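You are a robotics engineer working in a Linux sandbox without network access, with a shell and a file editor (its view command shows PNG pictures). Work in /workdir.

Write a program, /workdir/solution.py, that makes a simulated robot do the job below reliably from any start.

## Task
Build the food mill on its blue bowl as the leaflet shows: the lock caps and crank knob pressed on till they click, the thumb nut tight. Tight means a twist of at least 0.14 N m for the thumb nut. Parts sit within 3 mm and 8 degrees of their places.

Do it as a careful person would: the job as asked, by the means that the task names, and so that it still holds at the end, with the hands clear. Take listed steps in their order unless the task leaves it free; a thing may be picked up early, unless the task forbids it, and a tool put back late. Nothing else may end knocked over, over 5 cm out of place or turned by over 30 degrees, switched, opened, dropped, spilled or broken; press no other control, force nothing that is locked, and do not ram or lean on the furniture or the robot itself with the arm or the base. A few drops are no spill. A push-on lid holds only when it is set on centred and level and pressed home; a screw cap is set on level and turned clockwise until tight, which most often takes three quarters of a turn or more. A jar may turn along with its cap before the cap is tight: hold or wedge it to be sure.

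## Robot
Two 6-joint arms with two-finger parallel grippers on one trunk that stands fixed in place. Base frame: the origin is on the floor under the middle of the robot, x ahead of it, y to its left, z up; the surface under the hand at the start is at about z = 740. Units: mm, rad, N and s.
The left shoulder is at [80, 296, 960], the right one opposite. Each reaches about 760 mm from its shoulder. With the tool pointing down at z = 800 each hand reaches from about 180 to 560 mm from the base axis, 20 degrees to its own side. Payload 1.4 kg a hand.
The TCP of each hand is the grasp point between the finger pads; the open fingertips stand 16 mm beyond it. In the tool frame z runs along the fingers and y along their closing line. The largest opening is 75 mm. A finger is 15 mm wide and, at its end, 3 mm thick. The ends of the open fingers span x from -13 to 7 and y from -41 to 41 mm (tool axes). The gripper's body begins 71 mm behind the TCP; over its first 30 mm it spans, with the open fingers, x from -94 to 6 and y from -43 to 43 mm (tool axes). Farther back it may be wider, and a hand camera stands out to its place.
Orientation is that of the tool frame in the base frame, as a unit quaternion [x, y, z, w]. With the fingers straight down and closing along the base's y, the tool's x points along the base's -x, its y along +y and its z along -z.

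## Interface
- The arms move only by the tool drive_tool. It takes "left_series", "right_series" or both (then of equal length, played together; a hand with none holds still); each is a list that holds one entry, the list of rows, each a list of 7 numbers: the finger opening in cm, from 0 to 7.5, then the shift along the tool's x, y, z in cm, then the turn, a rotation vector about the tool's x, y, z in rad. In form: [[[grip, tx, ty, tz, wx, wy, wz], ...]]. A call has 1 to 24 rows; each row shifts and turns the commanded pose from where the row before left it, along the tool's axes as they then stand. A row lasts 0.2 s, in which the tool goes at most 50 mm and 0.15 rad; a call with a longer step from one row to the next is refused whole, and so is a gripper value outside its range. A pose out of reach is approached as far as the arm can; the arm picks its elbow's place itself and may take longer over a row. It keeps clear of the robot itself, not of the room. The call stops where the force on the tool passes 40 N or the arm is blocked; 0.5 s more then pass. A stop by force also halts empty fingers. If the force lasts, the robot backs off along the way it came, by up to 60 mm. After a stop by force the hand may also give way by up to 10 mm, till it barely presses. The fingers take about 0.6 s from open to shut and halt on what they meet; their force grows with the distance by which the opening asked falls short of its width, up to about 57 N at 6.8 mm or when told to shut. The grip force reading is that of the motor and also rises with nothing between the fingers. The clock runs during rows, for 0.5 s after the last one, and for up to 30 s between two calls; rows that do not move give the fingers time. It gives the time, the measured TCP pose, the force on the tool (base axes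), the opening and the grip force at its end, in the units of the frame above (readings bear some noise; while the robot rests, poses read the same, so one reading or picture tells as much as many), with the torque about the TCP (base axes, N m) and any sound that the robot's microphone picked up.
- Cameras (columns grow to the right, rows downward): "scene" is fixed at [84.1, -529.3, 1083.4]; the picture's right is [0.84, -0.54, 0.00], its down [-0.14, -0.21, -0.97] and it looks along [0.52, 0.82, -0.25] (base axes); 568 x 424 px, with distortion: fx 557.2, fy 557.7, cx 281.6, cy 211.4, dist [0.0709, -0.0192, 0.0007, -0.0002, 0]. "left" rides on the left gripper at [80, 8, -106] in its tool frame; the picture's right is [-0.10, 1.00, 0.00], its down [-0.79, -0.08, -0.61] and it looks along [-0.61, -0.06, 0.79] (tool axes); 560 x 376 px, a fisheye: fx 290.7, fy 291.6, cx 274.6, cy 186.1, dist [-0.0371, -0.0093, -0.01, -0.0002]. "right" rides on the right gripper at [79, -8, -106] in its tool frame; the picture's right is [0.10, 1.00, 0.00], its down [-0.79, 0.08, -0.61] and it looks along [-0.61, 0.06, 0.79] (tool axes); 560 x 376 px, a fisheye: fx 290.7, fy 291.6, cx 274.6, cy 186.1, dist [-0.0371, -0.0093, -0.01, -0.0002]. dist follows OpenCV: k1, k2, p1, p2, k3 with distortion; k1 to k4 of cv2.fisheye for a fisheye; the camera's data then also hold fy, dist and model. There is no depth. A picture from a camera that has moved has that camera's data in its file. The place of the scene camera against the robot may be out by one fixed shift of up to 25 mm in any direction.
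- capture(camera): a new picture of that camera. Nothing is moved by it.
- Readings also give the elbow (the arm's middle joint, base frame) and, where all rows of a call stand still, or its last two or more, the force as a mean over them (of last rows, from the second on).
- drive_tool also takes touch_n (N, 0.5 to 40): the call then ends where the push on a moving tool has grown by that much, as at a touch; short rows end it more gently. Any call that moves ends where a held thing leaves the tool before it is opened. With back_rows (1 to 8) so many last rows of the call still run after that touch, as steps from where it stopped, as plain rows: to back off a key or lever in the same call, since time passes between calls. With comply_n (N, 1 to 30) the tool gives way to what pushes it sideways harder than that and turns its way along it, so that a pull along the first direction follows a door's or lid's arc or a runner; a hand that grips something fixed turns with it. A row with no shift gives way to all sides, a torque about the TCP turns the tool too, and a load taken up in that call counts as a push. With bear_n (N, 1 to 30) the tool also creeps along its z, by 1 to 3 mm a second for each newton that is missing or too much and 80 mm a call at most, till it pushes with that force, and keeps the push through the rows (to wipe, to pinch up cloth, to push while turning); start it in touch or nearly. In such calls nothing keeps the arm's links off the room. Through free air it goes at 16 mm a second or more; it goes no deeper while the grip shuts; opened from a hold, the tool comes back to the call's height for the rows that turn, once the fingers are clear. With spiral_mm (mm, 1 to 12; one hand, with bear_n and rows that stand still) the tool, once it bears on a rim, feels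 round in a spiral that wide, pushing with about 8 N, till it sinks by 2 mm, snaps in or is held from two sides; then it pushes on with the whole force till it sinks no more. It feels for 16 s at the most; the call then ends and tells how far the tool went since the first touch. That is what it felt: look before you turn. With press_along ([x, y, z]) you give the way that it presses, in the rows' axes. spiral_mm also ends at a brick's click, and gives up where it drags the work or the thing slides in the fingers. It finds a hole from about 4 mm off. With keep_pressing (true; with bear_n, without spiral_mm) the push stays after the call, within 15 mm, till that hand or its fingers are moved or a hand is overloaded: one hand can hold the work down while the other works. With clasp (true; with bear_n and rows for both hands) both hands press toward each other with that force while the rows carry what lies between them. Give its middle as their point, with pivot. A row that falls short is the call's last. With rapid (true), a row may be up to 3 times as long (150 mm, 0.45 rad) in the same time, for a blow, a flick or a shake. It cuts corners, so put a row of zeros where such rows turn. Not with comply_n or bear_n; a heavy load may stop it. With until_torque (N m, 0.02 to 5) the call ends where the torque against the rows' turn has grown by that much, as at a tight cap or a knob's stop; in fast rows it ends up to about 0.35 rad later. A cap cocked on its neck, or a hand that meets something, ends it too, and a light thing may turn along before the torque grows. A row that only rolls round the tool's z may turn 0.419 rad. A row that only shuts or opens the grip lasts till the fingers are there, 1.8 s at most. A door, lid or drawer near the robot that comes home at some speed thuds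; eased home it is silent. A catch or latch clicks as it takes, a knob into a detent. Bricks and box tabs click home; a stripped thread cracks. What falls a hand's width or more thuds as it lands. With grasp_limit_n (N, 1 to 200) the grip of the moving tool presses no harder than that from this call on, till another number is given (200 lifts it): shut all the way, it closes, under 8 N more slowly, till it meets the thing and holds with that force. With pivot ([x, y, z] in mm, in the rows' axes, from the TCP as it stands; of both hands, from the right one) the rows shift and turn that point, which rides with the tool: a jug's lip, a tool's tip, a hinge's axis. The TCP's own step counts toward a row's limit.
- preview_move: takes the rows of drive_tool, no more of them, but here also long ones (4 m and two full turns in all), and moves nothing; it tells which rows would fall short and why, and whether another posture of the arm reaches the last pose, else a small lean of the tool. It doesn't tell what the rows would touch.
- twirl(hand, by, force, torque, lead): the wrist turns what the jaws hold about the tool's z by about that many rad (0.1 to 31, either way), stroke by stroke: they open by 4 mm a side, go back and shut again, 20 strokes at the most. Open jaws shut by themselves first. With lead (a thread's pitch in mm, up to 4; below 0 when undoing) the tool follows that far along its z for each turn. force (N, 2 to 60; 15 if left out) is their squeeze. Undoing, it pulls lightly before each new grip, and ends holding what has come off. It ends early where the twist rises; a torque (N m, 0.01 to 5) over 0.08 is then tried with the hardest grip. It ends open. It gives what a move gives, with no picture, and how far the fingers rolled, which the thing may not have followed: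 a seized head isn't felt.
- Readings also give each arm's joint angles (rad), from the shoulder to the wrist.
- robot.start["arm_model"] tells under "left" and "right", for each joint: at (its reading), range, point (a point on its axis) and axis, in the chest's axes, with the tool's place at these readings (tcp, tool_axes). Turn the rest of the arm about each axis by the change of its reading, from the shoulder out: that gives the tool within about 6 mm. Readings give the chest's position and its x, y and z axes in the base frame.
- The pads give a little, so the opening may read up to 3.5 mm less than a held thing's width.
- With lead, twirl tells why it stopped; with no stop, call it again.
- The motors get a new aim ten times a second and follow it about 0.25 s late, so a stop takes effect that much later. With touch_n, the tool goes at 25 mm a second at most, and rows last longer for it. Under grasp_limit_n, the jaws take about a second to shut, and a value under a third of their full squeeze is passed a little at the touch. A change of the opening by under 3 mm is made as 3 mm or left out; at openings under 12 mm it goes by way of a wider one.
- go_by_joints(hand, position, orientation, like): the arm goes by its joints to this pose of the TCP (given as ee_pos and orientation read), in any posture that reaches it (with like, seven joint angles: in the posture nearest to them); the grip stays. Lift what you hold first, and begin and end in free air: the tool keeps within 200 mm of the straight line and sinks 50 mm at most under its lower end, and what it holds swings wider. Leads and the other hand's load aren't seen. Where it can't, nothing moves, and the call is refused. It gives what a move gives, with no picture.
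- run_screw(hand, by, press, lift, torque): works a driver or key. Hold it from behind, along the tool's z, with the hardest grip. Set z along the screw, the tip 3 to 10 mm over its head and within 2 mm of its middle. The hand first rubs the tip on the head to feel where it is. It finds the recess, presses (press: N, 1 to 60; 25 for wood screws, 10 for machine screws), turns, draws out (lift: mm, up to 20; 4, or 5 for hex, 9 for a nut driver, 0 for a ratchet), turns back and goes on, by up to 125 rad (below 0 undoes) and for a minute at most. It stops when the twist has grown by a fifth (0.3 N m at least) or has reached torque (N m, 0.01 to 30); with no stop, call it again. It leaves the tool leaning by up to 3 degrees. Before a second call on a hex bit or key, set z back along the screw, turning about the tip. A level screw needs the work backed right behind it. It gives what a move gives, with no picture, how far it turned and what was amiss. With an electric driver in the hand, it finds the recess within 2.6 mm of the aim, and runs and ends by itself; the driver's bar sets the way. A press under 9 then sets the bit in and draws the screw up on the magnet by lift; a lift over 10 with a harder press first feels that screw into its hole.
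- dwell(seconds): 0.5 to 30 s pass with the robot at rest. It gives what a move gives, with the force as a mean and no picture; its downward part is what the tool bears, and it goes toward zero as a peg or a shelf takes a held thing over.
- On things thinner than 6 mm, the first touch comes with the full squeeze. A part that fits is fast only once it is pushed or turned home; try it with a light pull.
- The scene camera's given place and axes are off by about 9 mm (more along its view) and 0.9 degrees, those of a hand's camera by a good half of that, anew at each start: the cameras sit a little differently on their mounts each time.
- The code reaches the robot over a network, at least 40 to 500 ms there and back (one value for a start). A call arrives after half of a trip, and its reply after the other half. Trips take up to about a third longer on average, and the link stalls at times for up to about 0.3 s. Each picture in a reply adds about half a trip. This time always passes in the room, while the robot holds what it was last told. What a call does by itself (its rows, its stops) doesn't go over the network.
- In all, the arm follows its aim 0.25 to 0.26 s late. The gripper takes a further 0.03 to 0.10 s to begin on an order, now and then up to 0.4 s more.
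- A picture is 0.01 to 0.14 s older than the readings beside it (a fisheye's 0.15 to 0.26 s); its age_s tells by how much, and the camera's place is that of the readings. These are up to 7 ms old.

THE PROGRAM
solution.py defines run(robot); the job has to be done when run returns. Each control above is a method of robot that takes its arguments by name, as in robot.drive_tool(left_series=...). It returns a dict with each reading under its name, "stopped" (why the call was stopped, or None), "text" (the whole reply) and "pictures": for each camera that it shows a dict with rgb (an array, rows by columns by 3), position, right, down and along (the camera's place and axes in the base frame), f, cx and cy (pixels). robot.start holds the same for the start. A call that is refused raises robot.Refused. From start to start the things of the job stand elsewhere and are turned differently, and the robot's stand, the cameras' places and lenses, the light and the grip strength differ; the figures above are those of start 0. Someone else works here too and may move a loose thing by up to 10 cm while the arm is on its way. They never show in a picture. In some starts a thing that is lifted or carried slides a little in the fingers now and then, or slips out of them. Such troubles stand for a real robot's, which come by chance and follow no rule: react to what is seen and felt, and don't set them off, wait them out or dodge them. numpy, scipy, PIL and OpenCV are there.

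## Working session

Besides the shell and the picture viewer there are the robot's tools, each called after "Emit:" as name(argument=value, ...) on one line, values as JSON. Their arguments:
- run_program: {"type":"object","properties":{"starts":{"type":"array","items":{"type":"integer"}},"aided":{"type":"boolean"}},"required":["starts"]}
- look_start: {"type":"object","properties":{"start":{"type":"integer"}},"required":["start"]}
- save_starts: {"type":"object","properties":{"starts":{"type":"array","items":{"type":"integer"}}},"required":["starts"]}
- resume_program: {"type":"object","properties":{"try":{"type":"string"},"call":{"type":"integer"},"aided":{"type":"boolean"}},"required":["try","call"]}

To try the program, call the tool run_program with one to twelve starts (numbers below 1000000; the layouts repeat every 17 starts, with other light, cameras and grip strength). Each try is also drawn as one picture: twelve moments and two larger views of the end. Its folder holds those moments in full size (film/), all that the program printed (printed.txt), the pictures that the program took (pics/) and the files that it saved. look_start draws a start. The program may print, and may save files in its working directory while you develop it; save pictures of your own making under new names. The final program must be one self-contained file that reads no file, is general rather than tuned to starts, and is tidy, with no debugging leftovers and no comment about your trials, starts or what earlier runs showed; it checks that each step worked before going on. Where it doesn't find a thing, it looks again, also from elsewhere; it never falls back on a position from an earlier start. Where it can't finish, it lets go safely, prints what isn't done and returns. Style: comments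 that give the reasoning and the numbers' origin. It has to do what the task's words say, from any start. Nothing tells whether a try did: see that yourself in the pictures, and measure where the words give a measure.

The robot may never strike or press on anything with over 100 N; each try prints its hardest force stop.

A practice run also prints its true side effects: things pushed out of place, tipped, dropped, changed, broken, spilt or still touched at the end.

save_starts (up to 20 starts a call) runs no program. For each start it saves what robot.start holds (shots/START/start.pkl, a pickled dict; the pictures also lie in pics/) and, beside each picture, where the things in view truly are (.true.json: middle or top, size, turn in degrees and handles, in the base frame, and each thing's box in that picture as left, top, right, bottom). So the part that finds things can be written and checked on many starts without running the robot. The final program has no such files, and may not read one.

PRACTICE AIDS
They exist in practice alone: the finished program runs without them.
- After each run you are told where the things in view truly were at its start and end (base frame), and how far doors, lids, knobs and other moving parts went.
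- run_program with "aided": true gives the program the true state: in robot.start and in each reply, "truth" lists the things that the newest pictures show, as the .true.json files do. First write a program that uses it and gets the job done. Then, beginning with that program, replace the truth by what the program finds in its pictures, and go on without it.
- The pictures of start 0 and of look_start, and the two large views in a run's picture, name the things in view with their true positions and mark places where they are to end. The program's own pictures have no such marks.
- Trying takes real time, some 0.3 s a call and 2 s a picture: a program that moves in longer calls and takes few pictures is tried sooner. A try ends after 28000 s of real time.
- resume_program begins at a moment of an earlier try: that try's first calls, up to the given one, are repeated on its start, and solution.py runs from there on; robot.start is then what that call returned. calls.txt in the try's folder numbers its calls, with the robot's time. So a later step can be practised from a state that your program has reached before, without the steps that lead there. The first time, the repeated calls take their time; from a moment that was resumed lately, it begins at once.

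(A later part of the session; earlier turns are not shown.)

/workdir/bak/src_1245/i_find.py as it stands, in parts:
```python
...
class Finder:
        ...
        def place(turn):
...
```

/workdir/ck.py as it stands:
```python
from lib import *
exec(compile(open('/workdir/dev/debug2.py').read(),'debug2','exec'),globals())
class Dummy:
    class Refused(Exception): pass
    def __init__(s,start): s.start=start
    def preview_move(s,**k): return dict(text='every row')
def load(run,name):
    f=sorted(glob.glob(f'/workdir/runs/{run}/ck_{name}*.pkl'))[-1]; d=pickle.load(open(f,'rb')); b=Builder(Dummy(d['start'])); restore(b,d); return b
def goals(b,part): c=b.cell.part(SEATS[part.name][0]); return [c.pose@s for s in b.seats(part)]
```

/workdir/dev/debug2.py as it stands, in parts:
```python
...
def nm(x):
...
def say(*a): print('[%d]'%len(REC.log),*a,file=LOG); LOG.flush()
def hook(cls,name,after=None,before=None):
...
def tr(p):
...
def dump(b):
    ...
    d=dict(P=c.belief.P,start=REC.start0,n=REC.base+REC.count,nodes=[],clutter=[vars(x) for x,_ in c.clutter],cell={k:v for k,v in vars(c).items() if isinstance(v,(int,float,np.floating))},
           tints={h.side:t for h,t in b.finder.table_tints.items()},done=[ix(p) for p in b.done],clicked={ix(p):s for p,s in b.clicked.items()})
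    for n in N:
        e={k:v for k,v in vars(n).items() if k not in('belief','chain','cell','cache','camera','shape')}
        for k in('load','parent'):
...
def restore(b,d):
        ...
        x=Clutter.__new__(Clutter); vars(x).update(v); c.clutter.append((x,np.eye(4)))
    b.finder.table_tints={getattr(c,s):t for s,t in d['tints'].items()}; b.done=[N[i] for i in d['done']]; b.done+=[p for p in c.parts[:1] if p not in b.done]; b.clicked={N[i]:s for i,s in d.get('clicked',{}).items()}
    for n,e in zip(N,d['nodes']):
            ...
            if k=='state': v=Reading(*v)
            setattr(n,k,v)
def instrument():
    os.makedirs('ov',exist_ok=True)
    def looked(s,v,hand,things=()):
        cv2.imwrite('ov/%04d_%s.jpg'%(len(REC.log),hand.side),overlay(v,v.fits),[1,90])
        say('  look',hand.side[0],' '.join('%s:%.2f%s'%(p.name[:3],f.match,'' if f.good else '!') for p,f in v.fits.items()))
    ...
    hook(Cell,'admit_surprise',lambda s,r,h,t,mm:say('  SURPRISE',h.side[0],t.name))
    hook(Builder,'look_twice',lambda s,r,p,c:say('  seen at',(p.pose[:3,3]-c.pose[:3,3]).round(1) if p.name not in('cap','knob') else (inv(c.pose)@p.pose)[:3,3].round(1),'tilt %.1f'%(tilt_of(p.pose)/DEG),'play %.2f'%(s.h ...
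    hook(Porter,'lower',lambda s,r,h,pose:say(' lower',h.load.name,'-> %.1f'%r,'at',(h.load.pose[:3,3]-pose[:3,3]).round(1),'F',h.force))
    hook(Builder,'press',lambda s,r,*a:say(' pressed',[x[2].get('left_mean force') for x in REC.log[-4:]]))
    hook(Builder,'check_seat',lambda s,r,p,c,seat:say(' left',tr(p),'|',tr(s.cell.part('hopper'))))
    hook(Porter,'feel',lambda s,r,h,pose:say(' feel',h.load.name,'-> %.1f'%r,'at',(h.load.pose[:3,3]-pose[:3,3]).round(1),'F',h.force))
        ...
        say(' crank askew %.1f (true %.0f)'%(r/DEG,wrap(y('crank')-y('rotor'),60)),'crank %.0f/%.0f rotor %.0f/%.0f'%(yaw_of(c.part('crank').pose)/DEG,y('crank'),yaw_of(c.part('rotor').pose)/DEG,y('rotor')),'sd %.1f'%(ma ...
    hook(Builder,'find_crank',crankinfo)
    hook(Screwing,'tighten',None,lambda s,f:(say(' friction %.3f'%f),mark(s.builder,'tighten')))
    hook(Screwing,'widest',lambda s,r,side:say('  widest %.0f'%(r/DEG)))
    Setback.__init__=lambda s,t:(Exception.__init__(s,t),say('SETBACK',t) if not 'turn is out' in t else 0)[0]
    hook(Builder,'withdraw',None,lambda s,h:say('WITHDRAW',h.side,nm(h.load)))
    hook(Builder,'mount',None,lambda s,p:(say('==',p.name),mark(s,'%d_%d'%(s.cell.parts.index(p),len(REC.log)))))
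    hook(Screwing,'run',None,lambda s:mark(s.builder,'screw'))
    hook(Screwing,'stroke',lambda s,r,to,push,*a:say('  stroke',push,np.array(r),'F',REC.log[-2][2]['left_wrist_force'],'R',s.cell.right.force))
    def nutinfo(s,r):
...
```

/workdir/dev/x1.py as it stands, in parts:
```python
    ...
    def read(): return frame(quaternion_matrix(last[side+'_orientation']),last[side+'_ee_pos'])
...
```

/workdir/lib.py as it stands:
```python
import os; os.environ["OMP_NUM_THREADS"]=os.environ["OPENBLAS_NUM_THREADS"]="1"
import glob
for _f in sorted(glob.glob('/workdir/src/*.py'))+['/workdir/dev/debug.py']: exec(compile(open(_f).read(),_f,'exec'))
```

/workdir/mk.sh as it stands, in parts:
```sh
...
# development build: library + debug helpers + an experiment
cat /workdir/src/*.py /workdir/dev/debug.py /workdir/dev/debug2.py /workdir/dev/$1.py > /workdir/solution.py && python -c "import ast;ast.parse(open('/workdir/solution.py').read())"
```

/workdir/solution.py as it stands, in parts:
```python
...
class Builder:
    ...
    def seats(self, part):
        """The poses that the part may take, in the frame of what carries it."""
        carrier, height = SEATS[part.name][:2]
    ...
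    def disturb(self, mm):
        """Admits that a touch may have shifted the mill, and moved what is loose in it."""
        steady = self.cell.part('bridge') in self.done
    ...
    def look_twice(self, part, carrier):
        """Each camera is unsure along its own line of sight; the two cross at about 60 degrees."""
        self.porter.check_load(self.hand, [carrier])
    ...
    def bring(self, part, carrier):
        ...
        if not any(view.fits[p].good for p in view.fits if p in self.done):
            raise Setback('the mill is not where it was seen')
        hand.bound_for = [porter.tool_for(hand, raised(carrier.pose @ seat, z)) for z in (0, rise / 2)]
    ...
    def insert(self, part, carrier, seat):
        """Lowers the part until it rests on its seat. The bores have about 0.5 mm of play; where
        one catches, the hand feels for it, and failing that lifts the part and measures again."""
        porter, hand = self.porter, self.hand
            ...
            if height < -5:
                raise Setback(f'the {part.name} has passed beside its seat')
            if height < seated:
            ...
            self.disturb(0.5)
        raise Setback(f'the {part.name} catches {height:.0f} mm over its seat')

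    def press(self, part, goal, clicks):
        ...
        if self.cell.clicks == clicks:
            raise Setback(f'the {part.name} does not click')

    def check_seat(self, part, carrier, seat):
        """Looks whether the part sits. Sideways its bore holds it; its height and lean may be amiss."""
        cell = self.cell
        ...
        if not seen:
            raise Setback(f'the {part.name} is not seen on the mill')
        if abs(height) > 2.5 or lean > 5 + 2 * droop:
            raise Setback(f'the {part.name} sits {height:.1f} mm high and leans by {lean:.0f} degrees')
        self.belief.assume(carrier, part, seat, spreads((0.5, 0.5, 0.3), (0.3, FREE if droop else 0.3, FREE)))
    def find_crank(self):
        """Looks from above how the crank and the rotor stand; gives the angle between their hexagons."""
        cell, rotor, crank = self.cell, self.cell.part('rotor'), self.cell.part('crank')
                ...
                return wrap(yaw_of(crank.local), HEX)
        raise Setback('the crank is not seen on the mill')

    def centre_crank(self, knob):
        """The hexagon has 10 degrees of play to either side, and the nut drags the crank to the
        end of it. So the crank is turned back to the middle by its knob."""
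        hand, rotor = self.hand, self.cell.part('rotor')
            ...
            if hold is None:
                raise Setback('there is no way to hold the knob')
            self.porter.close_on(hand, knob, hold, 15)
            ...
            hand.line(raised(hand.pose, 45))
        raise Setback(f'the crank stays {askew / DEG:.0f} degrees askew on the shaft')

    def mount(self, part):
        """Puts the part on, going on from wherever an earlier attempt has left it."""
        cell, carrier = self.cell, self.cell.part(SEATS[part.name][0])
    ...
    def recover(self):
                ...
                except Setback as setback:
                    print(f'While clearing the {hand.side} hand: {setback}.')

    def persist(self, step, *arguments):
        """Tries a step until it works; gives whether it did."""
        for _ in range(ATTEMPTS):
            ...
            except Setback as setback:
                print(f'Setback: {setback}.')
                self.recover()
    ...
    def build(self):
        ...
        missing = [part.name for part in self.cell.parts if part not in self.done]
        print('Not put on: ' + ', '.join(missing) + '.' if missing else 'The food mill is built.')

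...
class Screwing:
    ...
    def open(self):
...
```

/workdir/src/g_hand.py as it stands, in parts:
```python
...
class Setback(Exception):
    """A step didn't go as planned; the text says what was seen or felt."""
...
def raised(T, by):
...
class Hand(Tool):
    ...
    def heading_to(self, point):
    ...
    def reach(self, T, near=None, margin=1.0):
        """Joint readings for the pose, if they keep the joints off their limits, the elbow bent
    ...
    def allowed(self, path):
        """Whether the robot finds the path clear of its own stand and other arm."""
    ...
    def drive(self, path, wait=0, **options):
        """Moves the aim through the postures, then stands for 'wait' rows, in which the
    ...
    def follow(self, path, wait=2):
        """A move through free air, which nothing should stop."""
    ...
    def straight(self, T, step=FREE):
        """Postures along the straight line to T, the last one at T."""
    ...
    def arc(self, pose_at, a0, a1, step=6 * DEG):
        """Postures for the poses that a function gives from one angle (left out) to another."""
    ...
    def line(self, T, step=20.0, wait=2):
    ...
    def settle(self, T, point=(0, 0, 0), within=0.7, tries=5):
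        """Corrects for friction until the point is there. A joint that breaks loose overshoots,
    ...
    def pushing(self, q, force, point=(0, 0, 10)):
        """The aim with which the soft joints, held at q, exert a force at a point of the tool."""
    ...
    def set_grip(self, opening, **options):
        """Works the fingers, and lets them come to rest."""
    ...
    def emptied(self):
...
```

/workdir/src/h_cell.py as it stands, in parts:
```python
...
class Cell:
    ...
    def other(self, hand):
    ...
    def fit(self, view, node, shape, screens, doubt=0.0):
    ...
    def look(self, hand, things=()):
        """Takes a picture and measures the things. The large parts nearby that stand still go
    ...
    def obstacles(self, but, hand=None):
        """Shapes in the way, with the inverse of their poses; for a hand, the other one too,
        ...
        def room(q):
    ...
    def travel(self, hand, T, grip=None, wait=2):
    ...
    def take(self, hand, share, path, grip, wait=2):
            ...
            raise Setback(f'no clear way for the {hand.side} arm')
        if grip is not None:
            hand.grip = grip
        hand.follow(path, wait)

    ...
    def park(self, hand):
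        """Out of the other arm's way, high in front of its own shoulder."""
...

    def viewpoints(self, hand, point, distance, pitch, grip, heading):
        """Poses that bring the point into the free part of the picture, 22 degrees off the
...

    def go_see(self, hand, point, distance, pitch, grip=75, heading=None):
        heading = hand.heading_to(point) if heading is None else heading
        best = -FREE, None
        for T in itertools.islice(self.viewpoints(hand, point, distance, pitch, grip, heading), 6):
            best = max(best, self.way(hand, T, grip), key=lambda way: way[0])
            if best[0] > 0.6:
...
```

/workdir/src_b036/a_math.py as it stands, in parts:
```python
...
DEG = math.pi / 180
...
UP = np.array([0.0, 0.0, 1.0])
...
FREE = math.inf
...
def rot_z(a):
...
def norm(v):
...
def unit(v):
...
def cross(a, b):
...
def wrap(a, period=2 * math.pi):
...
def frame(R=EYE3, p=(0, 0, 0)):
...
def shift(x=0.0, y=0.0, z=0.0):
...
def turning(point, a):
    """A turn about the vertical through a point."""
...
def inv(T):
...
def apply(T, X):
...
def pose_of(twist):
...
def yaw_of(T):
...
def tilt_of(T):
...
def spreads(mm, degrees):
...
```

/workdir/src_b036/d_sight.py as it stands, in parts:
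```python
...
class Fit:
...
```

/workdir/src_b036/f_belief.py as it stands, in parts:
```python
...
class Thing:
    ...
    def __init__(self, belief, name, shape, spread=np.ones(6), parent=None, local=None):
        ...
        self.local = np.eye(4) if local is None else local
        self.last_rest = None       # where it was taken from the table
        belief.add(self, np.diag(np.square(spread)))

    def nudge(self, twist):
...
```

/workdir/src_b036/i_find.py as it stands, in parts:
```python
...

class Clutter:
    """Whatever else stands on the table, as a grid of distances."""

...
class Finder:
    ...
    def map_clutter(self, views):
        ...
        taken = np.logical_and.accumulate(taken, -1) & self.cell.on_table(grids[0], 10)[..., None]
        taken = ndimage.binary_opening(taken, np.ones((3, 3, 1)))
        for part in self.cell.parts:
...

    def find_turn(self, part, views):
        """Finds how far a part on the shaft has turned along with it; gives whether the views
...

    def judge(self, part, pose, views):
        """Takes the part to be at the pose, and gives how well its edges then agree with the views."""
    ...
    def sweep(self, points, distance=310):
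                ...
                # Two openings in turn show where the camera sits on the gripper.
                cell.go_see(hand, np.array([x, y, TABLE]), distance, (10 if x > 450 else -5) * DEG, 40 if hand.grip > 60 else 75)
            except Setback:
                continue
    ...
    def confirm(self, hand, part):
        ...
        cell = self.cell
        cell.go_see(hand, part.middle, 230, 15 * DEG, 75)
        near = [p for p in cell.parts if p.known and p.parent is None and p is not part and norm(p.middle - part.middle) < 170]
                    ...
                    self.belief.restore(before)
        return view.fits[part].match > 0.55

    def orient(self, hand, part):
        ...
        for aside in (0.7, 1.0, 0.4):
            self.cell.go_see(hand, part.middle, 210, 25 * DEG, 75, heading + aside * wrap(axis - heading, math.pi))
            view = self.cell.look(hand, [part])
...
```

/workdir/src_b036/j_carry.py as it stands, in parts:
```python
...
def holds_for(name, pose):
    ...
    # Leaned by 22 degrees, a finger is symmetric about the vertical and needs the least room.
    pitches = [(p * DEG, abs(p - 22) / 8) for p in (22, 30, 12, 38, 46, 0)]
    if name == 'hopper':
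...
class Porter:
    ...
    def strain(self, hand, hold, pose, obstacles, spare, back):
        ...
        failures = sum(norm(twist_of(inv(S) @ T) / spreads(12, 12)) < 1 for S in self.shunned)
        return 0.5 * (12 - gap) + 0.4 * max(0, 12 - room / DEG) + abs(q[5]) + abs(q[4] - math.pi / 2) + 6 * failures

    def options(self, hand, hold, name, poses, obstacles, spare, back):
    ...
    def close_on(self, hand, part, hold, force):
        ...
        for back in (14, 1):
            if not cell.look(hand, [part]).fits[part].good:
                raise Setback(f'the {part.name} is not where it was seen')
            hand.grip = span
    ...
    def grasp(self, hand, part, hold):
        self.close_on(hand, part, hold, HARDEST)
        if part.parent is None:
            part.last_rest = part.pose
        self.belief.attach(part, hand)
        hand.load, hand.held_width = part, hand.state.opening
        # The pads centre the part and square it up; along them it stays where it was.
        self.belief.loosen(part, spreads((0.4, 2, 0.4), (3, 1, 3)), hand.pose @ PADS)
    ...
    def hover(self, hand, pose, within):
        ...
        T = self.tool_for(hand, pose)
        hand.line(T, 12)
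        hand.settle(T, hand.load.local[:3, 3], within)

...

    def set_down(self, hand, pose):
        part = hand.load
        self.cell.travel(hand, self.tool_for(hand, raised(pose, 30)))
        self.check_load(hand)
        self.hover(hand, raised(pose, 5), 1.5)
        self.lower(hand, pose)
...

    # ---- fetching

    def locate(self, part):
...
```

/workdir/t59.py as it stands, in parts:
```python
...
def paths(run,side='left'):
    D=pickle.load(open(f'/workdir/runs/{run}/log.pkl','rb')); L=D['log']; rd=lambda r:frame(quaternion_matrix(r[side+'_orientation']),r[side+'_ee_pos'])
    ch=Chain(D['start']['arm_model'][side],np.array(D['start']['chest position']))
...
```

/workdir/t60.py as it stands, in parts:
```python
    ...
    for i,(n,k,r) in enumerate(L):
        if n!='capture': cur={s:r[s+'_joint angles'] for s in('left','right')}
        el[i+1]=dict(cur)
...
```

```bash
cd /workdir && cat > ed.py <<'E'
def sub(f,a,b,n=1):
    p='/workdir/'+(f if '/' in f else 'src/'+f); s=open(p).read(); assert s.count(a)==n,(f,a,s.count(a)); open(p,'w').write(s.replace(a,b))
def between(f,a,b,new):
    p='/workdir/'+(f if '/' in f else 'src/'+f); s=open(p).read(); assert s.count(a)==1,(f,a,s.count(a)); i=s.index(a); j=s.index(b,i+1) if b else len(s); open(p,'w').write(s[:i]+new+s[j:])
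E
python - <<'E'
from ed import *
sub('h_cell.py','''        if grip is not None:
            hand.grip = grip
        hand.follow(path, wait)''','''        if grip is not None and hand.load is None:
            hand.grip = grip
        hand.follow(path, wait)''')
sub('h_cell.py','''    def go_see(self, hand, point, distance, pitch, grip=75, heading=None):
        heading = hand.heading_to(point) if heading is None else heading
        best = -FREE, None
        for T in itertools.islice(self.viewpoints(hand, point, distance, pitch, grip, heading), 6):
''','''    def go_see(self, hand, point, distance, pitch, aside=0.0, grip=75):
        best = -FREE, None
        for T in itertools.islice(self.viewpoints(hand, point, distance, pitch, hand.heading_to(point) + aside, grip), 6):
''')
sub('h_cell.py','def viewpoints(self, hand, point, distance, pitch, grip, heading):','def viewpoints(self, hand, point, distance, pitch, heading, grip):')
sub('i_find.py','''(10 if x > 450 else -5) * DEG, 40 if hand.grip > 60 else 75)''','''(10 if x > 450 else -5) * DEG,
                            grip=40 if hand.grip > 60 else 75)''')
sub('i_find.py','230, 15 * DEG, 75)','230, 15 * DEG)')
sub('i_find.py','210, 25 * DEG, 75, heading + aside * wrap(axis - heading, math.pi))','210, 25 * DEG, aside * wrap(axis - heading, math.pi))')
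sub('i_find.py',"        return view.fits[part].match > 0.55\n","        return surely_there(part, view.fits[part])\n")
sub('i_find.py','''class Clutter:
''','''def surely_there(part, fit):
    """Whether a close look confirms a part. Moved along its length, the bridge would still fit by
    its long sides; the disc's holes and the spring's coils blur their edges."""
    least = {'bridge': 0.75, 'disc': 0.5, 'spring': 0.5}.get(part.name, 0.6)
    return fit.good and (part.parent is not None or fit.match > least)


class Clutter:
''')
between('i_find.py','    def find_turn(self','    def judge(self','''    def find_turn(self, part, views, along, period=2 * math.pi):
        """Finds how far a part has turned about the mill's axis, together with 'along'; gives
        whether the views show that. A turn that hides much of it would fit by its middle alone."""
        before, best = self.belief.snapshot(), (0.62, None)
        plain = 0.4 if any(p.parent is part for p in self.cell.parts) else 0.7
        for turn in self.likely_turns(part, views, period, 4 * DEG)[:5]:
            self.belief.spin(along, wrap(turn, period))
            self.belief.loosen(along, spreads(0, (0, 0, 8)))
            fits = [self.cell.measure(view, [part])[part] for view in views]
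            matches = [fit.match for fit in fits if fit.seen > plain]
            if matches and np.mean(matches) > best[0]:
                best = np.mean(matches), self.belief.snapshot()
            self.belief.restore(before)
        self.belief.restore(best[1] or before)
        return best[1] is not None

''')

# ---- carrying
sub('j_carry.py','(22, 30, 12, 38, 46, 0)','(22, 28, 14, 34, 40, 46, 0)')
sub('j_carry.py','''        return 0.5 * (12 - gap) + 0.4 * max(0, 12 - room / DEG) + abs(q[5]) + abs(q[4] - math.pi / 2) + 6 * failures
''','''        return (0.5 * (12 - gap) + 0.4 * max(0, 12 - room / DEG) + 5 * max(0, 1 - q[2])
                + abs(q[5]) + abs(q[4] - math.pi / 2) + 6 * failures)
''')
sub('j_carry.py','''            if not cell.look(hand, [part]).fits[part].good:
                raise Setback(f'the {part.name} is not where''','''            if not surely_there(part, cell.look(hand, [part]).fits[part]):
                raise Setback(f'the {part.name} is not where''')
sub('j_carry.py','''        if part.parent is None:
            part.last_rest = part.pose
        self.belief.attach(part, hand)
        hand.load, hand.held_width = part, hand.state.opening
''','''        part.last_rest = part.pose if part.parent is None else None
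        self.belief.attach(part, hand)
        hand.load, hand.hold, hand.held_width = part, hold, hand.state.opening
''')
sub('j_carry.py','''        hand.line(T, 12)
        hand.settle(T, hand.load''','''        hand.line(T, 6)
        hand.settle(T, hand.load''')
sub('j_carry.py','''    def set_down(self, hand, pose):
        part = hand.load
        self.cell.travel(hand, self.tool_for(hand, raised(pose, 30)))
        self.check_load(hand)
''','''    def set_down(self, hand, pose, blind=False):
        part = hand.load
        self.cell.travel(hand, self.tool_for(hand, raised(pose, 30)))
        if not blind:
            self.check_load(hand)
''')
sub('j_carry.py','''    # ---- fetching
''','''    def put_back(self, hand, blind):
        """Puts the held part where it was taken from, or, if that was the mill, on a free place.
        Blind, the part is taken to lie in the fingers as it was grasped."""
        part, hold = hand.load, hand.hold
        self.cell.park(self.cell.other(hand))
        if blind:
            self.belief.put(part, hand, hand.pose @ inv(hold.tool), spreads(3, 5))
        if part.last_rest is not None:
            return self.set_down(hand, part.last_rest, blind)
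        for poses in self.free_poses(part, standing(part.name)):
            for _, given, pose in self.options(hand, hold, part.name, poses, self.cell.obstacles(part), 14, 45):
                return self.set_down(hand, given.at(pose) @ inv(hold.tool), blind)
        raise Setback(f'there is no place to put the {part.name} down')

    # ---- fetching
''')
sub('f_belief.py','''        self.last_rest = None       # where it was taken from the table
''','''        self.last_rest = None       # where it was taken from the table
        self.seat = None            # where it is to sit, in the frame of what carries it
''')
E
cat > src/k_build.py <<'E'
# ----------------------------------------------------------------------------------------------
# Building the mill, in the leaflet's order.
# ----------------------------------------------------------------------------------------------

# For each part: what carries it, the height of its foot over that one's, how far above that
# seat it first meets the mill, and how high over the seat it is brought in.
SEATS = {'hopper': ('bowl', 44, 10, 45), 'disc': ('hopper', 3, 10, 90), 'rotor': ('disc', 3, 26, 85),
         'spring': ('rotor', 34, 65, 85), 'collar': ('rotor', 54, 45, 65), 'bridge': ('hopper', 71, 34, 55),
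         'cap': ('hopper', 81, 11, 35), 'crank': ('rotor', 77.5, 21, 45), 'nut': ('rotor', 95.5, 4, 35),
         'knob': ('crank', 6, 19.5, 40)}
CLICKING = ('cap', 'knob')          # they stand 2 mm proud until they click, at 8 to 19 N
HEX = 60 * DEG                      # the crank sits on a hexagon of the shaft
ATTEMPTS = 6                        # for each part


class Builder:
    def __init__(self, robot):
        self.cell = Cell(robot)
        self.finder = Finder(self.cell)
        self.porter = Porter(self.cell, self.finder)
        self.belief, self.hand = self.cell.belief, self.cell.left
        self.done = [self.cell.part('bowl')]
        self.shaken = False         # whether a setback may have moved the mill

    def carrier(self, part):
        return self.cell.part(SEATS[part.name][0])

    def goal(self, part):
        return self.carrier(part).pose @ part.seat

    def seats(self, part):
        """The poses that the part may take, in the frame of what carries it."""
        carrier, height = self.carrier(part).pose, SEATS[part.name][1]
        ahead = self.hand.heading_to(carrier[:3, 3]) - yaw_of(carrier)
        if part.name == 'hopper':
            # With the ears toward the left arm, the fingers later close across the bridge.
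            return [frame(rot_z(ahead + a * DEG), height * UP) for a in (0, 15, -15)]
        if part.name == 'cap':
            # The far post first: the camera hangs low over the near one meanwhile.
            first = [p.seat[0, 3] for p in self.done if p.name == 'cap']
            return [shift(-first[0] if first else math.copysign(POST_X, math.cos(ahead)), 0, height)]
        if part.name == 'crank':
            return [frame(rot_z(k * HEX), height * UP) for k in range(6)]
        return [shift(PIN_X * (part.name == 'knob'), 0, height)]

    # ---- keeping track of the mill

    def disturb(self, mm):
        """Admits that a touch may have shifted the mill, and moved what is loose in it."""
        steady = self.cell.part('bridge') in self.done
        play = {'bowl': ((1, 1, 0), 0), 'hopper': ((0.1, 0.1, 0), (0, 0, 1)), 'disc': ((0.4, 0.4, 0), 0),
                'rotor': (0, (0, 0, 3)) if steady else ((0.5, 0.5, 0), (0.4, 0.4, 3)), 'crank': (0, (0, 0, 3))}
        for part in self.done:
            if part.name in play:
                self.belief.loosen(part, mm * spreads(*play[part.name]))

    def expect_mill(self, *views):
        if not any(fit.good for view in views for part, fit in view.fits.items() if part in self.done):
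            raise Setback('the mill is not where it was seen')

    def views_of_mill(self, height, distance):
        """Pictures of the mill from above, from one side after the other."""
        self.cell.park(self.cell.right)
        for pitch, aside in ((5, 0), (25, 25), (20, -25)):
            self.cell.go_see(self.hand, apply(self.cell.part('bowl').pose, height * UP), distance, pitch * DEG, aside * DEG)
            yield self.cell.look(self.hand)

    def find_mill(self):
        """Makes sure where the mill stands and which way its ears point: a knock changes both."""
        cell = self.cell
        bowl, hopper, bridge = map(cell.part, ('bowl', 'hopper', 'bridge'))
        if hopper not in self.done:
            return self.porter.locate(bowl)
        views = []
        for view in self.views_of_mill(100, 300):
            views.append(view)
            before = self.belief.snapshot()
            for mm in (2, 8, 25):
                self.belief.loosen(bowl, spreads((mm, mm, 0), 0))
                if cell.measure(view, [hopper], 0.5)[hopper].good:
                    break
                self.belief.restore(before)
            if len(views) > 1 and self.finder.find_turn(bridge if bridge in self.done else hopper, views, hopper, math.pi):
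                return
        raise Setback('the mill can\'t be made out')

    def find_crank(self):
        """Looks from above how the crank and the rotor stand; gives the angle between their hexagons."""
        rotor, crank = self.cell.part('rotor'), self.cell.part('crank')
        self.disturb(0.7)
        seat = frame(rot_z(round(yaw_of(crank.local) / HEX) * HEX), SEATS['crank'][1] * UP)
        self.belief.put(crank, rotor, rotor.pose @ seat, spreads(0.5, (1, 1.5, 7)))
        views = []
        for view in self.views_of_mill(110, 220):
            views.append(view)
            if len(views) > 1 and self.finder.find_turn(crank, views, rotor):
                for each in views:
                    self.cell.measure(each, [rotor])
                return wrap(yaw_of(crank.local), HEX)
        raise Setback('the crank is not seen on the mill')

    # ---- putting a part on

    def bring(self, part):
        """Brings the part over its seat, with the other camera watching."""
        cell, porter, hand, carrier = self.cell, self.porter, self.hand, self.carrier(part)
        meets, rise = SEATS[part.name][2:]
        hold, goal = porter.approach(part, [carrier.pose @ seat for seat in self.seats(part)], rise)
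        part.seat = inv(carrier.pose) @ goal
        porter.pick(hand, part, hold, 35 if part.parent is None else rise)
        cell.travel(hand, porter.tool_for(hand, raised(self.goal(part), rise)))
        self.disturb(0.5)
        self.expect_mill(porter.check_load(hand, [carrier]))
        hand.bound_for = [porter.tool_for(hand, raised(self.goal(part), z)) for z in (0, rise / 2)]
        cell.go_see(cell.right, apply(self.goal(part), max(meets, rise - 30) * UP), 270 if part.name == 'hopper' else 230, 62 * DEG)
        hand.bound_for = []
        cell.look(cell.right, [carrier, part])

    def look_twice(self, part):
        """Each camera is unsure along its own line of sight; the two cross at about 60 degrees."""
        carrier = self.carrier(part)
        self.expect_mill(self.porter.check_load(self.hand, [carrier]), self.cell.look(self.cell.right, [carrier, part]))

    def insert(self, part):
        """Lowers the part until it rests on its seat. The bores have about 0.5 mm of play; where
        one catches, the hand feels for it, and failing that lifts the part and measures again."""
        porter, hand = self.porter, self.hand
        level = SEATS[part.name][2] + 3
        # The soft arm tells a height to about 2 mm.
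        seated = 6.5 if part.name in CLICKING else 2.5 if part.name == 'nut' else 4.5
        for tries in range(6):
            hand.line(porter.tool_for(hand, raised(self.goal(part), level + 5)), 10)
            for looks in range(4):
                self.look_twice(part)
                goal = self.goal(part)
                if looks and norm((part.pose - goal)[:2, 3]) < 0.45:
                    break
                porter.hover(hand, raised(goal, level), 0.4)
            height = porter.lower(hand, goal)
            if height > seated and (tries or part.name not in ('hopper', 'disc', 'bridge')):
                height = porter.feel(hand, goal)
                self.disturb(1.0)
                if height < seated:
                    porter.hover(hand, raised(goal, max(height, 1.0)), 1.0)
            if height < -5 and not self.cell.clicked:
                raise Setback(f'the {part.name} has passed beside its seat')
            if height < seated or self.cell.clicked:
                return
            level, hand.aim = height + 3, hand.state.q
            self.disturb(0.5)
        raise Setback(f'the {part.name} catches {height:.0f} mm over its seat')

    def press(self, part, T, point, most):
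        """From the tool's pose T, pushes harder and harder with a point of the tool, until the part
        clicks or bears 'most'. The push leans toward the bowl's foot, so that it can't tip the mill."""
        hand = self.hand
        inward = (self.cell.part('bowl').pose - self.goal(part))[:3, 3] * (1, 1, 0)
        direction = unit(unit(inward) * (norm(inward) - 42) / 125 - UP)
        q = hand.straight(T)[-1]
        for asked in range(12, 61, 6):      # about 0.6 of it arrives
            if self.cell.clicked or hand.force[2] > most:
                break
            hand.drive([hand.pushing(q, asked * direction, point)], 3)
            if hand.halted:
                return
        hand.drive([q], 2)

    def press_top(self, part):
        """Presses with the shut fingertips. Unlike a held part, a free one can't jam askew."""
        cell, hand = self.cell, self.hand
        cell.park(cell.right)
        hold = self.porter.plan(hand, part, [part.pose], 45)[1]
        if hold is None:
            raise Setback(f'there is no way to reach the {part.name}')
        R, corner = hold.at(part.pose)[:3, :3], np.array([FINGER_FRONT - 1.5, 0, 16])

        def touching(height):
            return frame(R, apply(part.pose, (part.shape.height + height) * UP) - R @ corner)

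        cell.travel(hand, touching(30), 60)
        for height in (12, 5):
            if not cell.look(hand, [part]).fits[part].good:
                raise Setback(f'the {part.name} is not seen on the mill')
            hand.line(touching(height), 6)
        hand.set_grip(0, grasp_limit_n=15)
        hand.settle(touching(4), corner, 1.0)
        self.press(part, touching(0), corner, 29)
        hand.line(raised(hand.pose, 40))
        if not cell.clicked:
            raise Setback(f'the {part.name} does not click')

    def check_seat(self, part):
        """Looks whether the part sits. Sideways its bore holds it; its height and lean may be amiss."""
        cell, carrier = self.cell, self.carrier(part)
        # A free crank droops by about 8 degrees until the nut is on.
        droop = 5 if part.name == 'crank' else 0
        highest = 4.5 if part.name in CLICKING else 2.5
        self.disturb(0.7)
        self.belief.loosen(part, spreads(1.5, (1.5, 1.5 + droop, 1.5)))
        self.belief.assume(carrier, part, part.seat, spreads((0.6, 0.6, FREE), FREE))
        seen, height, lean = False, FREE, FREE
        for hand, pitch in ((cell.left, None), (cell.right, None), (cell.left, 5), (cell.left, 30)):
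            if pitch is not None:
                if seen and abs(height) < highest and lean < 5 + 2 * droop:
                    break
                self.belief.loosen(part, spreads((0, 0, 2), (2, 2, 0)))
                cell.go_see(hand, part.middle, 200, pitch * DEG)
            seen |= cell.look(hand, [carrier, part]).fits[part].good
            off = inv(part.seat) @ part.local
            height, lean = off[2, 3], tilt_of(off) / DEG
        if not seen:
            raise Setback(f'the {part.name} is not seen on the mill')
        if abs(height) > highest or lean > 5 + 2 * droop:
            raise Setback(f'the {part.name} sits {height:.1f} mm high and leans by {lean:.0f} degrees')
        self.belief.assume(carrier, part, part.seat, spreads((0.5, 0.5, 0.3), (0.3, FREE if droop else 0.3, FREE)))

    def centre_crank(self, knob):
        """The hexagon has 10 degrees of play to either side, and the nut drags the crank to the
        end of it. So the crank is turned back to the middle by its knob."""
        hand, rotor = self.hand, self.cell.part('rotor')
        for _ in range(4):
            askew = self.find_crank()
            if abs(askew) < 4 * DEG:
                return
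            hold = self.porter.plan(hand, knob, [knob.pose], 45)[1]
            if hold is None:
                raise Setback('there is no way to hold the knob')
            self.porter.close_on(hand, knob, hold, 15)
            hand.line(turning(rotor.middle, -askew) @ hand.pose, 3)
            hand.set_grip(hand.state.opening + 14)
            hand.line(raised(hand.pose, 45))
        raise Setback(f'the crank stays {askew / DEG:.0f} degrees askew on the shaft')

    def stays(self, part):
        """Whether an earlier attempt has left the part on so far that pulling it off might lift the mill."""
        if part.parent is not self.carrier(part) or part.name not in ('nut', *CLICKING):
            return False
        if self.cell.clicked:
            return True
        self.belief.loosen(part, spreads((0.5, 0.5, 2), 0))
        self.porter.locate(part)
        return part.parent is not None and (part.name == 'nut' or part.local[2, 3] < part.seat[2, 3] + 4.5)

    def mount(self, part):
        """Puts the part on, going on from wherever an earlier attempt has left it."""
        if self.shaken or part.name in ('hopper', 'bridge'):
            self.find_mill()
        if part.name == 'knob' or part.name == 'nut' and self.shaken:
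            self.find_crank()
        self.shaken = False
        if not self.stays(part):
            self.bring(part)
            self.insert(part)
            if part.name in CLICKING:
                self.press(part, self.porter.tool_for(self.hand, self.goal(part)), PADS[:3, 3], 20)
            if part.name != 'nut':
                self.porter.let_go(self.hand, self.carrier(part), 16 if part.name == 'hopper' else 10,
                                   70 if part.name == 'disc' else 45)
        if part.name == 'nut':
            return Screwing(self, part).run()
        self.check_seat(part)
        if part.name in CLICKING and not self.cell.clicked:
            self.press_top(part)
        if part.name == 'knob':
            self.centre_crank(part)

    # ---- setbacks

    def withdraw(self, hand, blind):
        """Takes off any push, lifts the hand clear, and puts back on the table what it holds."""
        hand.bound_for = []
        hand.drive([hand.state.q], 1)
        part = hand.load
        if part is not None and (hand.emptied() or self.cell.clicked):
            self.belief.attach(part, self.carrier(part) if self.cell.clicked else None)
            hand.load = None
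        if hand.load is None:
            hand.set_grip(min(hand.state.opening + 12, 75))
        # What is held may still be on the shaft, 65 mm down it at most.
        for rise in (90, 70, 45, 20):
            if hand.pose[2, 3] + rise < 1020 and hand.reach(raised(hand.pose, rise), hand.state.q, 0.2) is not None:
                hand.line(raised(hand.pose, rise), 12)
                break
        if hand.load is not None:
            self.porter.put_back(hand, blind)

    def recover(self):
        """Frees both hands; gives whether they are empty."""
        self.shaken = True
        for hand in self.cell.hands:
            for tries in range(4):
                try:
                    self.withdraw(hand, blind=tries > 1)
                    break
                except Setback as setback:
                    print(f'While clearing the {hand.side} hand: {setback}.')
        return all(hand.load is None for hand in self.cell.hands)

    def persist(self, step, *arguments):
        """Tries a step until it works; gives whether it did."""
        for _ in range(ATTEMPTS):
            try:
                step(*arguments)
                return True
            except Setback as setback:
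                print(f'Setback: {setback}.')
                if not self.recover():
                    break
        return False

    def clear_hands(self):
        for hand in self.cell.hands:
            self.cell.park(hand)

    def build(self):
        if self.persist(self.finder.survey):
            for part in self.cell.parts[1:]:
                self.cell.clicked = False
                if not self.persist(self.mount, part):
                    break
                self.done.append(part)
        self.persist(self.clear_hands)
        missing = [part.name for part in self.cell.parts if part not in self.done]
        print('Not put on: ' + ', '.join(missing) + '.' if missing else 'The food mill is built.')


E
cat > src/l_screw.py <<'E'
# ----------------------------------------------------------------------------------------------
# The thumb nut.
# ----------------------------------------------------------------------------------------------

NUT_HOME, THREAD = 89.0, 1.0        # the nut's foot over the rotor's when screwed down; the pitch
# N m beyond the friction of a free stroke. The task asks for 0.14; the readings scatter by 0.03.
TIGHT = 0.19
# The rotor turns along unless it is pushed onto the sieve: each N holds about 6.5 N mm there,
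# and the robot stops at 40 N.
FIRM = 34


class Screwing:
    """Screws the thumb nut down and tightens it. The mill stands too far off for the tool to
    point straight down, so the leaning tool swings about the shaft, stroke by stroke."""

    def __init__(self, builder, nut):
        self.builder, self.cell, self.belief, self.hand, self.nut = builder, builder.cell, builder.belief, builder.hand, nut
        self.rotor = self.cell.part('rotor')
        if self.hand.load is None:
            builder.porter.grasp(self.hand, nut, builder.porter.approach(nut, [nut.pose], 45)[0])
        self.belief.attach(nut, self.rotor)
        self.hand.load = None
        self.belief.assume(self.rotor, nut, frame(rot_z(yaw_of(nut.local)), nut.local[2, 3] * UP),
                           spreads((0.3, 0.3, FREE), (0.2, 0.2, FREE)))
        self.cell.park(self.cell.right)
        self.heading = self.hand.heading_to(nut.middle)
        self.angle = wrap(yaw_of(self.hand.pose) + math.pi - self.heading)
        self.hold = inv(frame(rot_z(self.heading + self.angle), nut.pose[:3, 3])) @ self.hand.pose

    def pose(self, angle):
        return frame(rot_z(self.heading + angle), self.nut.pose[:3, 3]) @ self.hold

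    def widest(self, side):
        """How far the tool can swing to that side."""
        hand = self.hand
        for limit in np.arange(70, -31, -10) * side * DEG:
            try:
                path = hand.arc(self.pose, self.angle, limit + side * 4 * DEG)
            except Setback:
                continue
            if hand.reach(self.pose(limit + side * 4 * DEG), path[-1], 0.7) is not None and hand.allowed(path):
                return limit
        raise Setback('there is no room to turn the nut')

    def stand_up(self):
        """Leans the open hand as little as a wide swing allows: the soft wrist then gives least
        under a push."""
        self.swing(0.0)
        for pitch in range(14, 47, 4):
            self.hold = pinch(pitch * DEG, *PINCH['nut'][1:])
            if all(self.hand.reach(self.pose(side * 55 * DEG), margin=0.7) is not None for side in (1, -1)):
                break
        self.hand.line(self.pose(0.0))

    def stroke(self, to, push, step=FREE, enough=FREE):
        """Turns the held nut while pushing down, until the last three twists are enough.
        Gives the twists read after each step."""
        hand, asked, twists = self.hand, 1.5 * push, []
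        start = hand.pose
        q = hand.straight(self.pose(self.angle))[-1]
        for _ in range(4):
            hand.drive([hand.pushing(q, -asked * UP)], 2)
            if push < 10 or hand.force[2] > push - 2 or hand.halted:
                break
            asked += 1.2 * (push - hand.force[2])
        for a in np.linspace(self.angle, to, 2 + int(abs(to - self.angle) / step))[1:]:
            if not hand.halted:
                hand.drive([hand.pushing(q, -asked * UP) for q in hand.arc(self.pose, self.angle, a, min(step / 2, 6 * DEG))])
            if hand.halted or push > 10 and hand.force[2] < push / 3:
                hand.aim = hand.state.q
                raise Setback(f'turning the nut was stopped: {hand.halted or "the push was lost"}')
            self.angle = a
            twists.append(hand.torque[2] + cross((hand.pose[:3, 3] - self.nut.pose[:3, 3]) / 1000, hand.force)[2])
            if len(twists) > 2 and np.mean(twists[-3:]) > enough:
                break
        hand.drive(hand.straight(self.pose(self.angle)), 2)
        sunk = THREAD * wrap(yaw_of(start) - yaw_of(hand.pose)) / (2 * math.pi)
        self.nut.local = raised(self.nut.local, -min(sunk, self.proud()))
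        hand.set_grip(PINCH['nut'][0] + 10)
        return twists

    def proud(self):
        return self.nut.local[2, 3] - NUT_HOME

    def swing(self, angle):
        self.hand.follow(self.hand.arc(self.pose, self.angle, angle))
        self.angle = angle

    def regrip(self, angle, look=True):
        hand = self.hand
        self.swing(angle)
        if look:
            self.measure()
        hand.settle(self.pose(angle), PADS[:3, 3], 1.0, 3)
        hand.set_grip(0, grasp_limit_n=HARDEST)
        if abs(hand.state.opening - PINCH['nut'][0] + 1) > 3:
            raise Setback(f'the fingers closed to {hand.state.opening} mm on the nut')

    def measure(self):
        self.builder.disturb(1.2)
        self.belief.loosen(self.nut, spreads((0.3, 0.3, 0.5), 0))
        return self.cell.look(self.hand, [self.nut]).fits[self.nut].good

    def run_down(self, low, high):
        """Light strokes, till the nut is within a turn of home. Gives the twist read meanwhile."""
        twists = []
        for count in range(45):
            self.regrip(high, count % 2 == 0)
            twists += self.stroke(low, 6, 25 * DEG if count < 4 else FREE)
            if count > 0 and self.proud() < 0.8:
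                return float(np.median(twists))
        raise Setback('the nut does not go down the thread')

    def tighten(self, low, high, friction):
        """Turns on under a firm push until the twist has risen to TIGHT."""
        for _ in range(10):
            self.regrip(high)
            if np.mean(self.stroke(low, FIRM, 6 * DEG, friction + TIGHT)[-3:]) > friction + TIGHT:
                return
        raise Setback('the nut does not get tight')

    def run(self):
        # A first stroke starts the thread before the nut is let go.
        self.stroke(self.widest(-1), 6)
        self.stand_up()
        swing = self.widest(-1), self.widest(1)
        self.tighten(*swing, self.run_down(*swing))
        self.measure()
        self.hand.line(raised(self.hand.pose, 45))
        if self.proud() > 2:
            raise Setback(f'the nut is tight {self.proud():.1f} mm short of the crank')


def run(robot):
    Builder(robot).build()
E
python - <<'E'
from ed import *
D='dev/debug2.py'
sub(D,",clicked={ix(p):s for p,s in b.clicked.items()})",",shaken=b.shaken)")
sub(D,"; b.clicked={N[i]:s for i,s in d.get('clicked',{}).items()}","; b.shaken=d.get('shaken',False)")
sub(D,"if k not in('belief','chain','cell','cache','camera','shape')}","if k not in('belief','chain','cell','cache','camera','shape','hold')}")
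sub(D,"""            setattr(n,k,v)
def instrument""","""            setattr(n,k,v)
    for p in b.done[1:]:
        if p.seat is None: p.seat=p.local.copy()
    c.clicked=False
def instrument""")
sub(D,"hook(Builder,'look_twice',lambda s,r,p,c:say(","hook(Builder,'look_twice',lambda s,r,p:(lambda c:say(")
sub(D,"'play %.2f'%(s.hand.errors[24]/DEG)))","'play %.2f'%(s.hand.errors[24]/DEG)))(s.carrier(p)))")
sub(D,"say(' pressed',[x[2].get('left_mean force') for x in REC.log[-4:]])","say(' pressed',s.cell.clicked,[x[2].get('left_mean force') for x in REC.log[-4:]])")
sub(D,"lambda s,r,p,c,seat:say(' left'","lambda s,r,p:say(' left'")
sub(D,"lambda s,f:(say(' friction %.3f'%f),","lambda s,lo,hi,f:(say(' friction %.3f pitch %.0f'%(f,math.acos(-s.hold[2,2])/DEG)),")
sub(D,"lambda s,h:say('WITHDRAW',h.side,nm(h.load))","lambda s,h,blind:say('WITHDRAW',h.side,nm(h.load),blind)")
sub(D,"'F',REC.log[-2][2]['left_wrist_force'],'R',s.cell.right.force)","'F',REC.log[-4][2]['left_wrist_force'])")
sub(D,"    hook(Builder,'find_crank',crankinfo)\n","""    hook(Builder,'find_crank',crankinfo)
    hook(Builder,'find_mill',lambda s,r:say(' mill',tr(s.cell.part('hopper' if len(s.done)>1 else 'bowl'))))
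    hook(Builder,'press_top',None,lambda s,p:say(' PRESS TOP'))
    hook(Cell,'take',None,lambda s,h,share,path,*a:share<0.8 and say(' tight way',h.side,'%.2f'%share))
""")
E
./mk.sh full && cat t62.py | head -30; cat t63.py | head -30
```

```text
from ck import *
b=load('036_start52','9_796'); c=b.cell; print(c.wall,c.front); P=b.porter
L=pickle.load(open('/workdir/runs/036_start52/log.pkl','rb'))['log']
for h in c.hands: h.take_in(L[799][2]); h.aim=h.state.q
crank=c.part('crank'); G=goals(b,crank)
rest=standing('crank')
for poses in itertools.islice(P.free_poses(crank,rest),10):
    poses=[p for p in poses if P.plan(c.left,crank,G,45,p)[0]<AWKWARD]
    if poses:
        _,hold,pose,hand=min(((*P.plan(h,crank,poses,35),h) for h in c.hands),key=lambda p:p[0]); print(_,hand.side)
        if hold is not None: break
T0=hold.at(crank.pose,35); T1=hold.at(pose,30); q0=hand.reach(T0); q1=hand.reach(T1); print(q0,q1,T0[:3,3],T1[:3,3])
load=apply(inv(hold.tool),crank.shape.cloud); obs=c.obstacles(crank,hand)
for height in (0,820,880,940):
    st=c.stations(hand,q0,q1,height); path=[q for a,bb in zip(st,st[1:]) for q in hand.divide(a,bb)]
    print(height,[(np.int32(hand.pose_for(q)[:3,3]).tolist(),int(c.clearance(hand.pose_for(q),hand.chain.wrist(q),7,obs,load))) for q in path])

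print([(i,p[:300]) for i,p in enumerate(pickle.load(open('/workdir/runs/036_start52/log.pkl','rb'))['previews']) if 'every row' not in p][-5:])from ck import *
from t59 import paths
for run,ckn,call,part in (('036_start55','7_530',543,'cap'),('036_start53','2_91',91,None)):
    b=load(run,ckn); c=b.cell; hand=c.left
    out,ch=paths(run); P=out[call][0]
    L=pickle.load(open(f'/workdir/runs/{run}/log.pkl','rb'))['log']
    j=call-1
    while L[j][0]=='capture': j-=1
    hand.take_in(L[j][2])
    ld=None
    if part:
        ld=apply(inv(pinch(30*DEG,5,16.5)),SHAPES['cap'].cloud)
    obs=[(p.shape,inv(p.pose)) for p in c.parts if p in b.done]
    qs=[hand.state.q]+[q for C,q in P]
    for a,z in zip(qs,qs[1:]):
        print(np.int32(hand.pose_for(z)[:3,3]),[int(c.clearance(hand.pose_for(a+(z-a)*k),hand.chain.wrist(a+(z-a)*k),hand.state.opening,obs,ld,enough=60)) for k in (.25,.5,.75,1)])
```

```bash
cd /workdir && cat > mock2.py <<'E'
# kinematic stand-in from a survey checkpoint: perfect tracking, vision always agrees
from ck import *
import traceback
from scipy.spatial.transform import Rotation as Rot
class Fake:
    class Refused(Exception): pass
    def __init__(s,b):
        s.b=b; s.T={h.side:h.state.read for h in b.cell.hands}; s.q={h.side:h.state.q for h in b.cell.hands}; s.rows=0
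        for h in b.cell.hands: h.aim=h.state.q; h.force=np.zeros(3); h.torque=np.zeros(3)
    def preview_move(s,**k): return dict(text='every row')
    def drive_tool(s,**k):
        out={}
        for h in s.b.cell.hands:
            side=h.side; rows=k.get(side+'_series',[[]])[0]; assert len(rows)<=24; s.rows+=len(rows)
            for r in rows:
                assert 0<=r[0]<=7.5 and norm(r[1:4])<5 and norm(r[4:])<.15,r
                s.T[side]=s.T[side]@pose_of(np.array(r[1:])*(10,10,10,1,1,1)); s.q[side]=h.chain.solve(s.T[side],s.q[side]); assert h.chain.room(s.q[side])>-0.02
                out.update({side+'_opening':r[0]*10 or s.width,side+'_ee_pos':s.T[side][:3,3],side+'_orientation':Rot.from_matrix(s.T[side][:3,:3]).as_quat(),side+'_joint angles':np.insert(s.q[side],2,0),side+'_wrist_force':[0,0,0],side+'_torque':[0,0,0]})
        return dict(out,stopped=None,text='')
class F: good=True; match=1.; seen=1.; X=[]
class V:
    def __init__(s,c): s.fits={p:F for p in c.parts}
Cell.look=lambda self,hand,things=():V(self)
Cell.measure=lambda self,view,things,*a:{t:F for t in things}
Finder.find_turn=lambda *a:True
Finder.orient=lambda s,hand,part:s.cell.go_see(hand,part.middle,210,25*DEG,0.7*wrap(math.atan2(part.pose[1,2],part.pose[0,2])-hand.heading_to(part.middle),math.pi))
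def low(s,hand,pose): s.hover(hand,pose,1); return 0.0
Porter.lower=low
def press(s,part,T,point,most):
    s.cell.clicked=most>25
Builder.press=press
Hand.pushing=lambda s,q,*a:q
_t=Screwing.tighten
Screwing.tighten=lambda s,lo,hi,f:OUT.append('swing %.0f %.0f p%.0f'%(lo/DEG,hi/DEG,math.acos(-s.hold[2,2])/DEG)) or s.regrip(hi) or s.stroke(lo,6)
def rd(s,lo,hi): s.nut.local[2,3]=89; return 0
Screwing.run_down=rd
OUT=[]
hook(Porter,'close_on',None,lambda s,h,p,hold,f:(setattr(s.cell.robot,'width',hold.width),OUT.append('%s%s%.0f'%(p.name[:3],'' if h.side=='left' else 'R',math.acos(-hold.at(p.pose)[2,2])/DEG))))
hook(Cell,'take',None,lambda s,h,share,path,*a:share<0.8 and OUT.append('(%s %.2f)'%(h.side[0],share)))
for run in sys.argv[1:]:
    b=load(run,'1_'); b.cell.robot=Fake(b); t0=time.time(); OUT.clear()
    try:
        for p in b.cell.parts[1:]:
            b.cell.clicked=False; b.mount(p); b.done.append(p)
        b.clear_hands()
    except Exception as e: OUT.append('FAILED '+p.name+' '+repr(e)); traceback.print_exc(limit=-4)
    print(run,'L%d'%(int(run.split('start')[1])%17),'%.0fs'%(time.time()-t0),b.cell.robot.rows,*OUT,flush=True)
E
ls runs | tail -40 | tr '\n' ' '; python - <<'E'
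import glob,re,collections
C=collections.Counter()
for f in glob.glob('/workdir/runs/03*/trace.txt'):
    for l in open(f):
        for m in re.findall(r"heard[^'\"]*",l): C[re.sub(r'[\d.]+','N',m)[:80]]+=1
print(C.most_common(12))
E
timeout 560 python mock2.py 036_start55 036_start52
```

```text
024_start29 024_start30 024_start31 024_start32 024_start33 025_start38 026_start38 027_start0 027_start38 028_start34 028_start35 028_start36 028_start37 028_start38 028_start39 028_start40 028_start41 028_start42 028_start43 028_start44 028_start45 029_start41 030_start41 031_start41 032_start41 033_start45 034_start45 035_start45 036_start46 036_start47 036_start48 036_start49 036_start50 036_start51 036_start52 036_start53 036_start54 036_start55 036_start56 036_start57 [('heard: snap', 23), ('heard: thud', 2)]
036_start55 L4 36s 1879 hop30 disR34 (r 0.53) dis28 rot34 spr28 col28 bri28 cap40 cap22 cra28 nut34 swing -50 50 p34 kno22 kno30
036_start52 L1 27s 1614 hop30 disR41 dis22 rot40 spr22 col22 briR22 bri40 cap34 cap22 cra46 nut22 swing -60 60 p14 FAILED nut Setback("a pose is out of the left arm's reach")Traceback (most recent call last):
  File "/workdir/src/k_build.py", line 260, in mount
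    return Screwing(self, part).run()
           ~~~~~~~~~~~~~~~~~~~~~~~~^^
  File "/workdir/src/l_screw.py", line 130, in run
    self.hand.line(raised(self.hand.pose, 45))
    ~~~~~~~~~~~~~~^^^^^^^^^^^^^^^^^^^^^^^^^^^^
  File "/workdir/src/g_hand.py", line 152, in line
    self.follow(self.keeping_lag(self.straight(T, step)), wait)
                                 ~~~~~~~~~~~~~^^^^^^^^^
  File "/workdir/src/g_hand.py", line 133, in straight
    raise Setback(f'a pose is out of the {self.side} arm\'s reach')
lib.Setback: a pose is out of the left arm's reach
```

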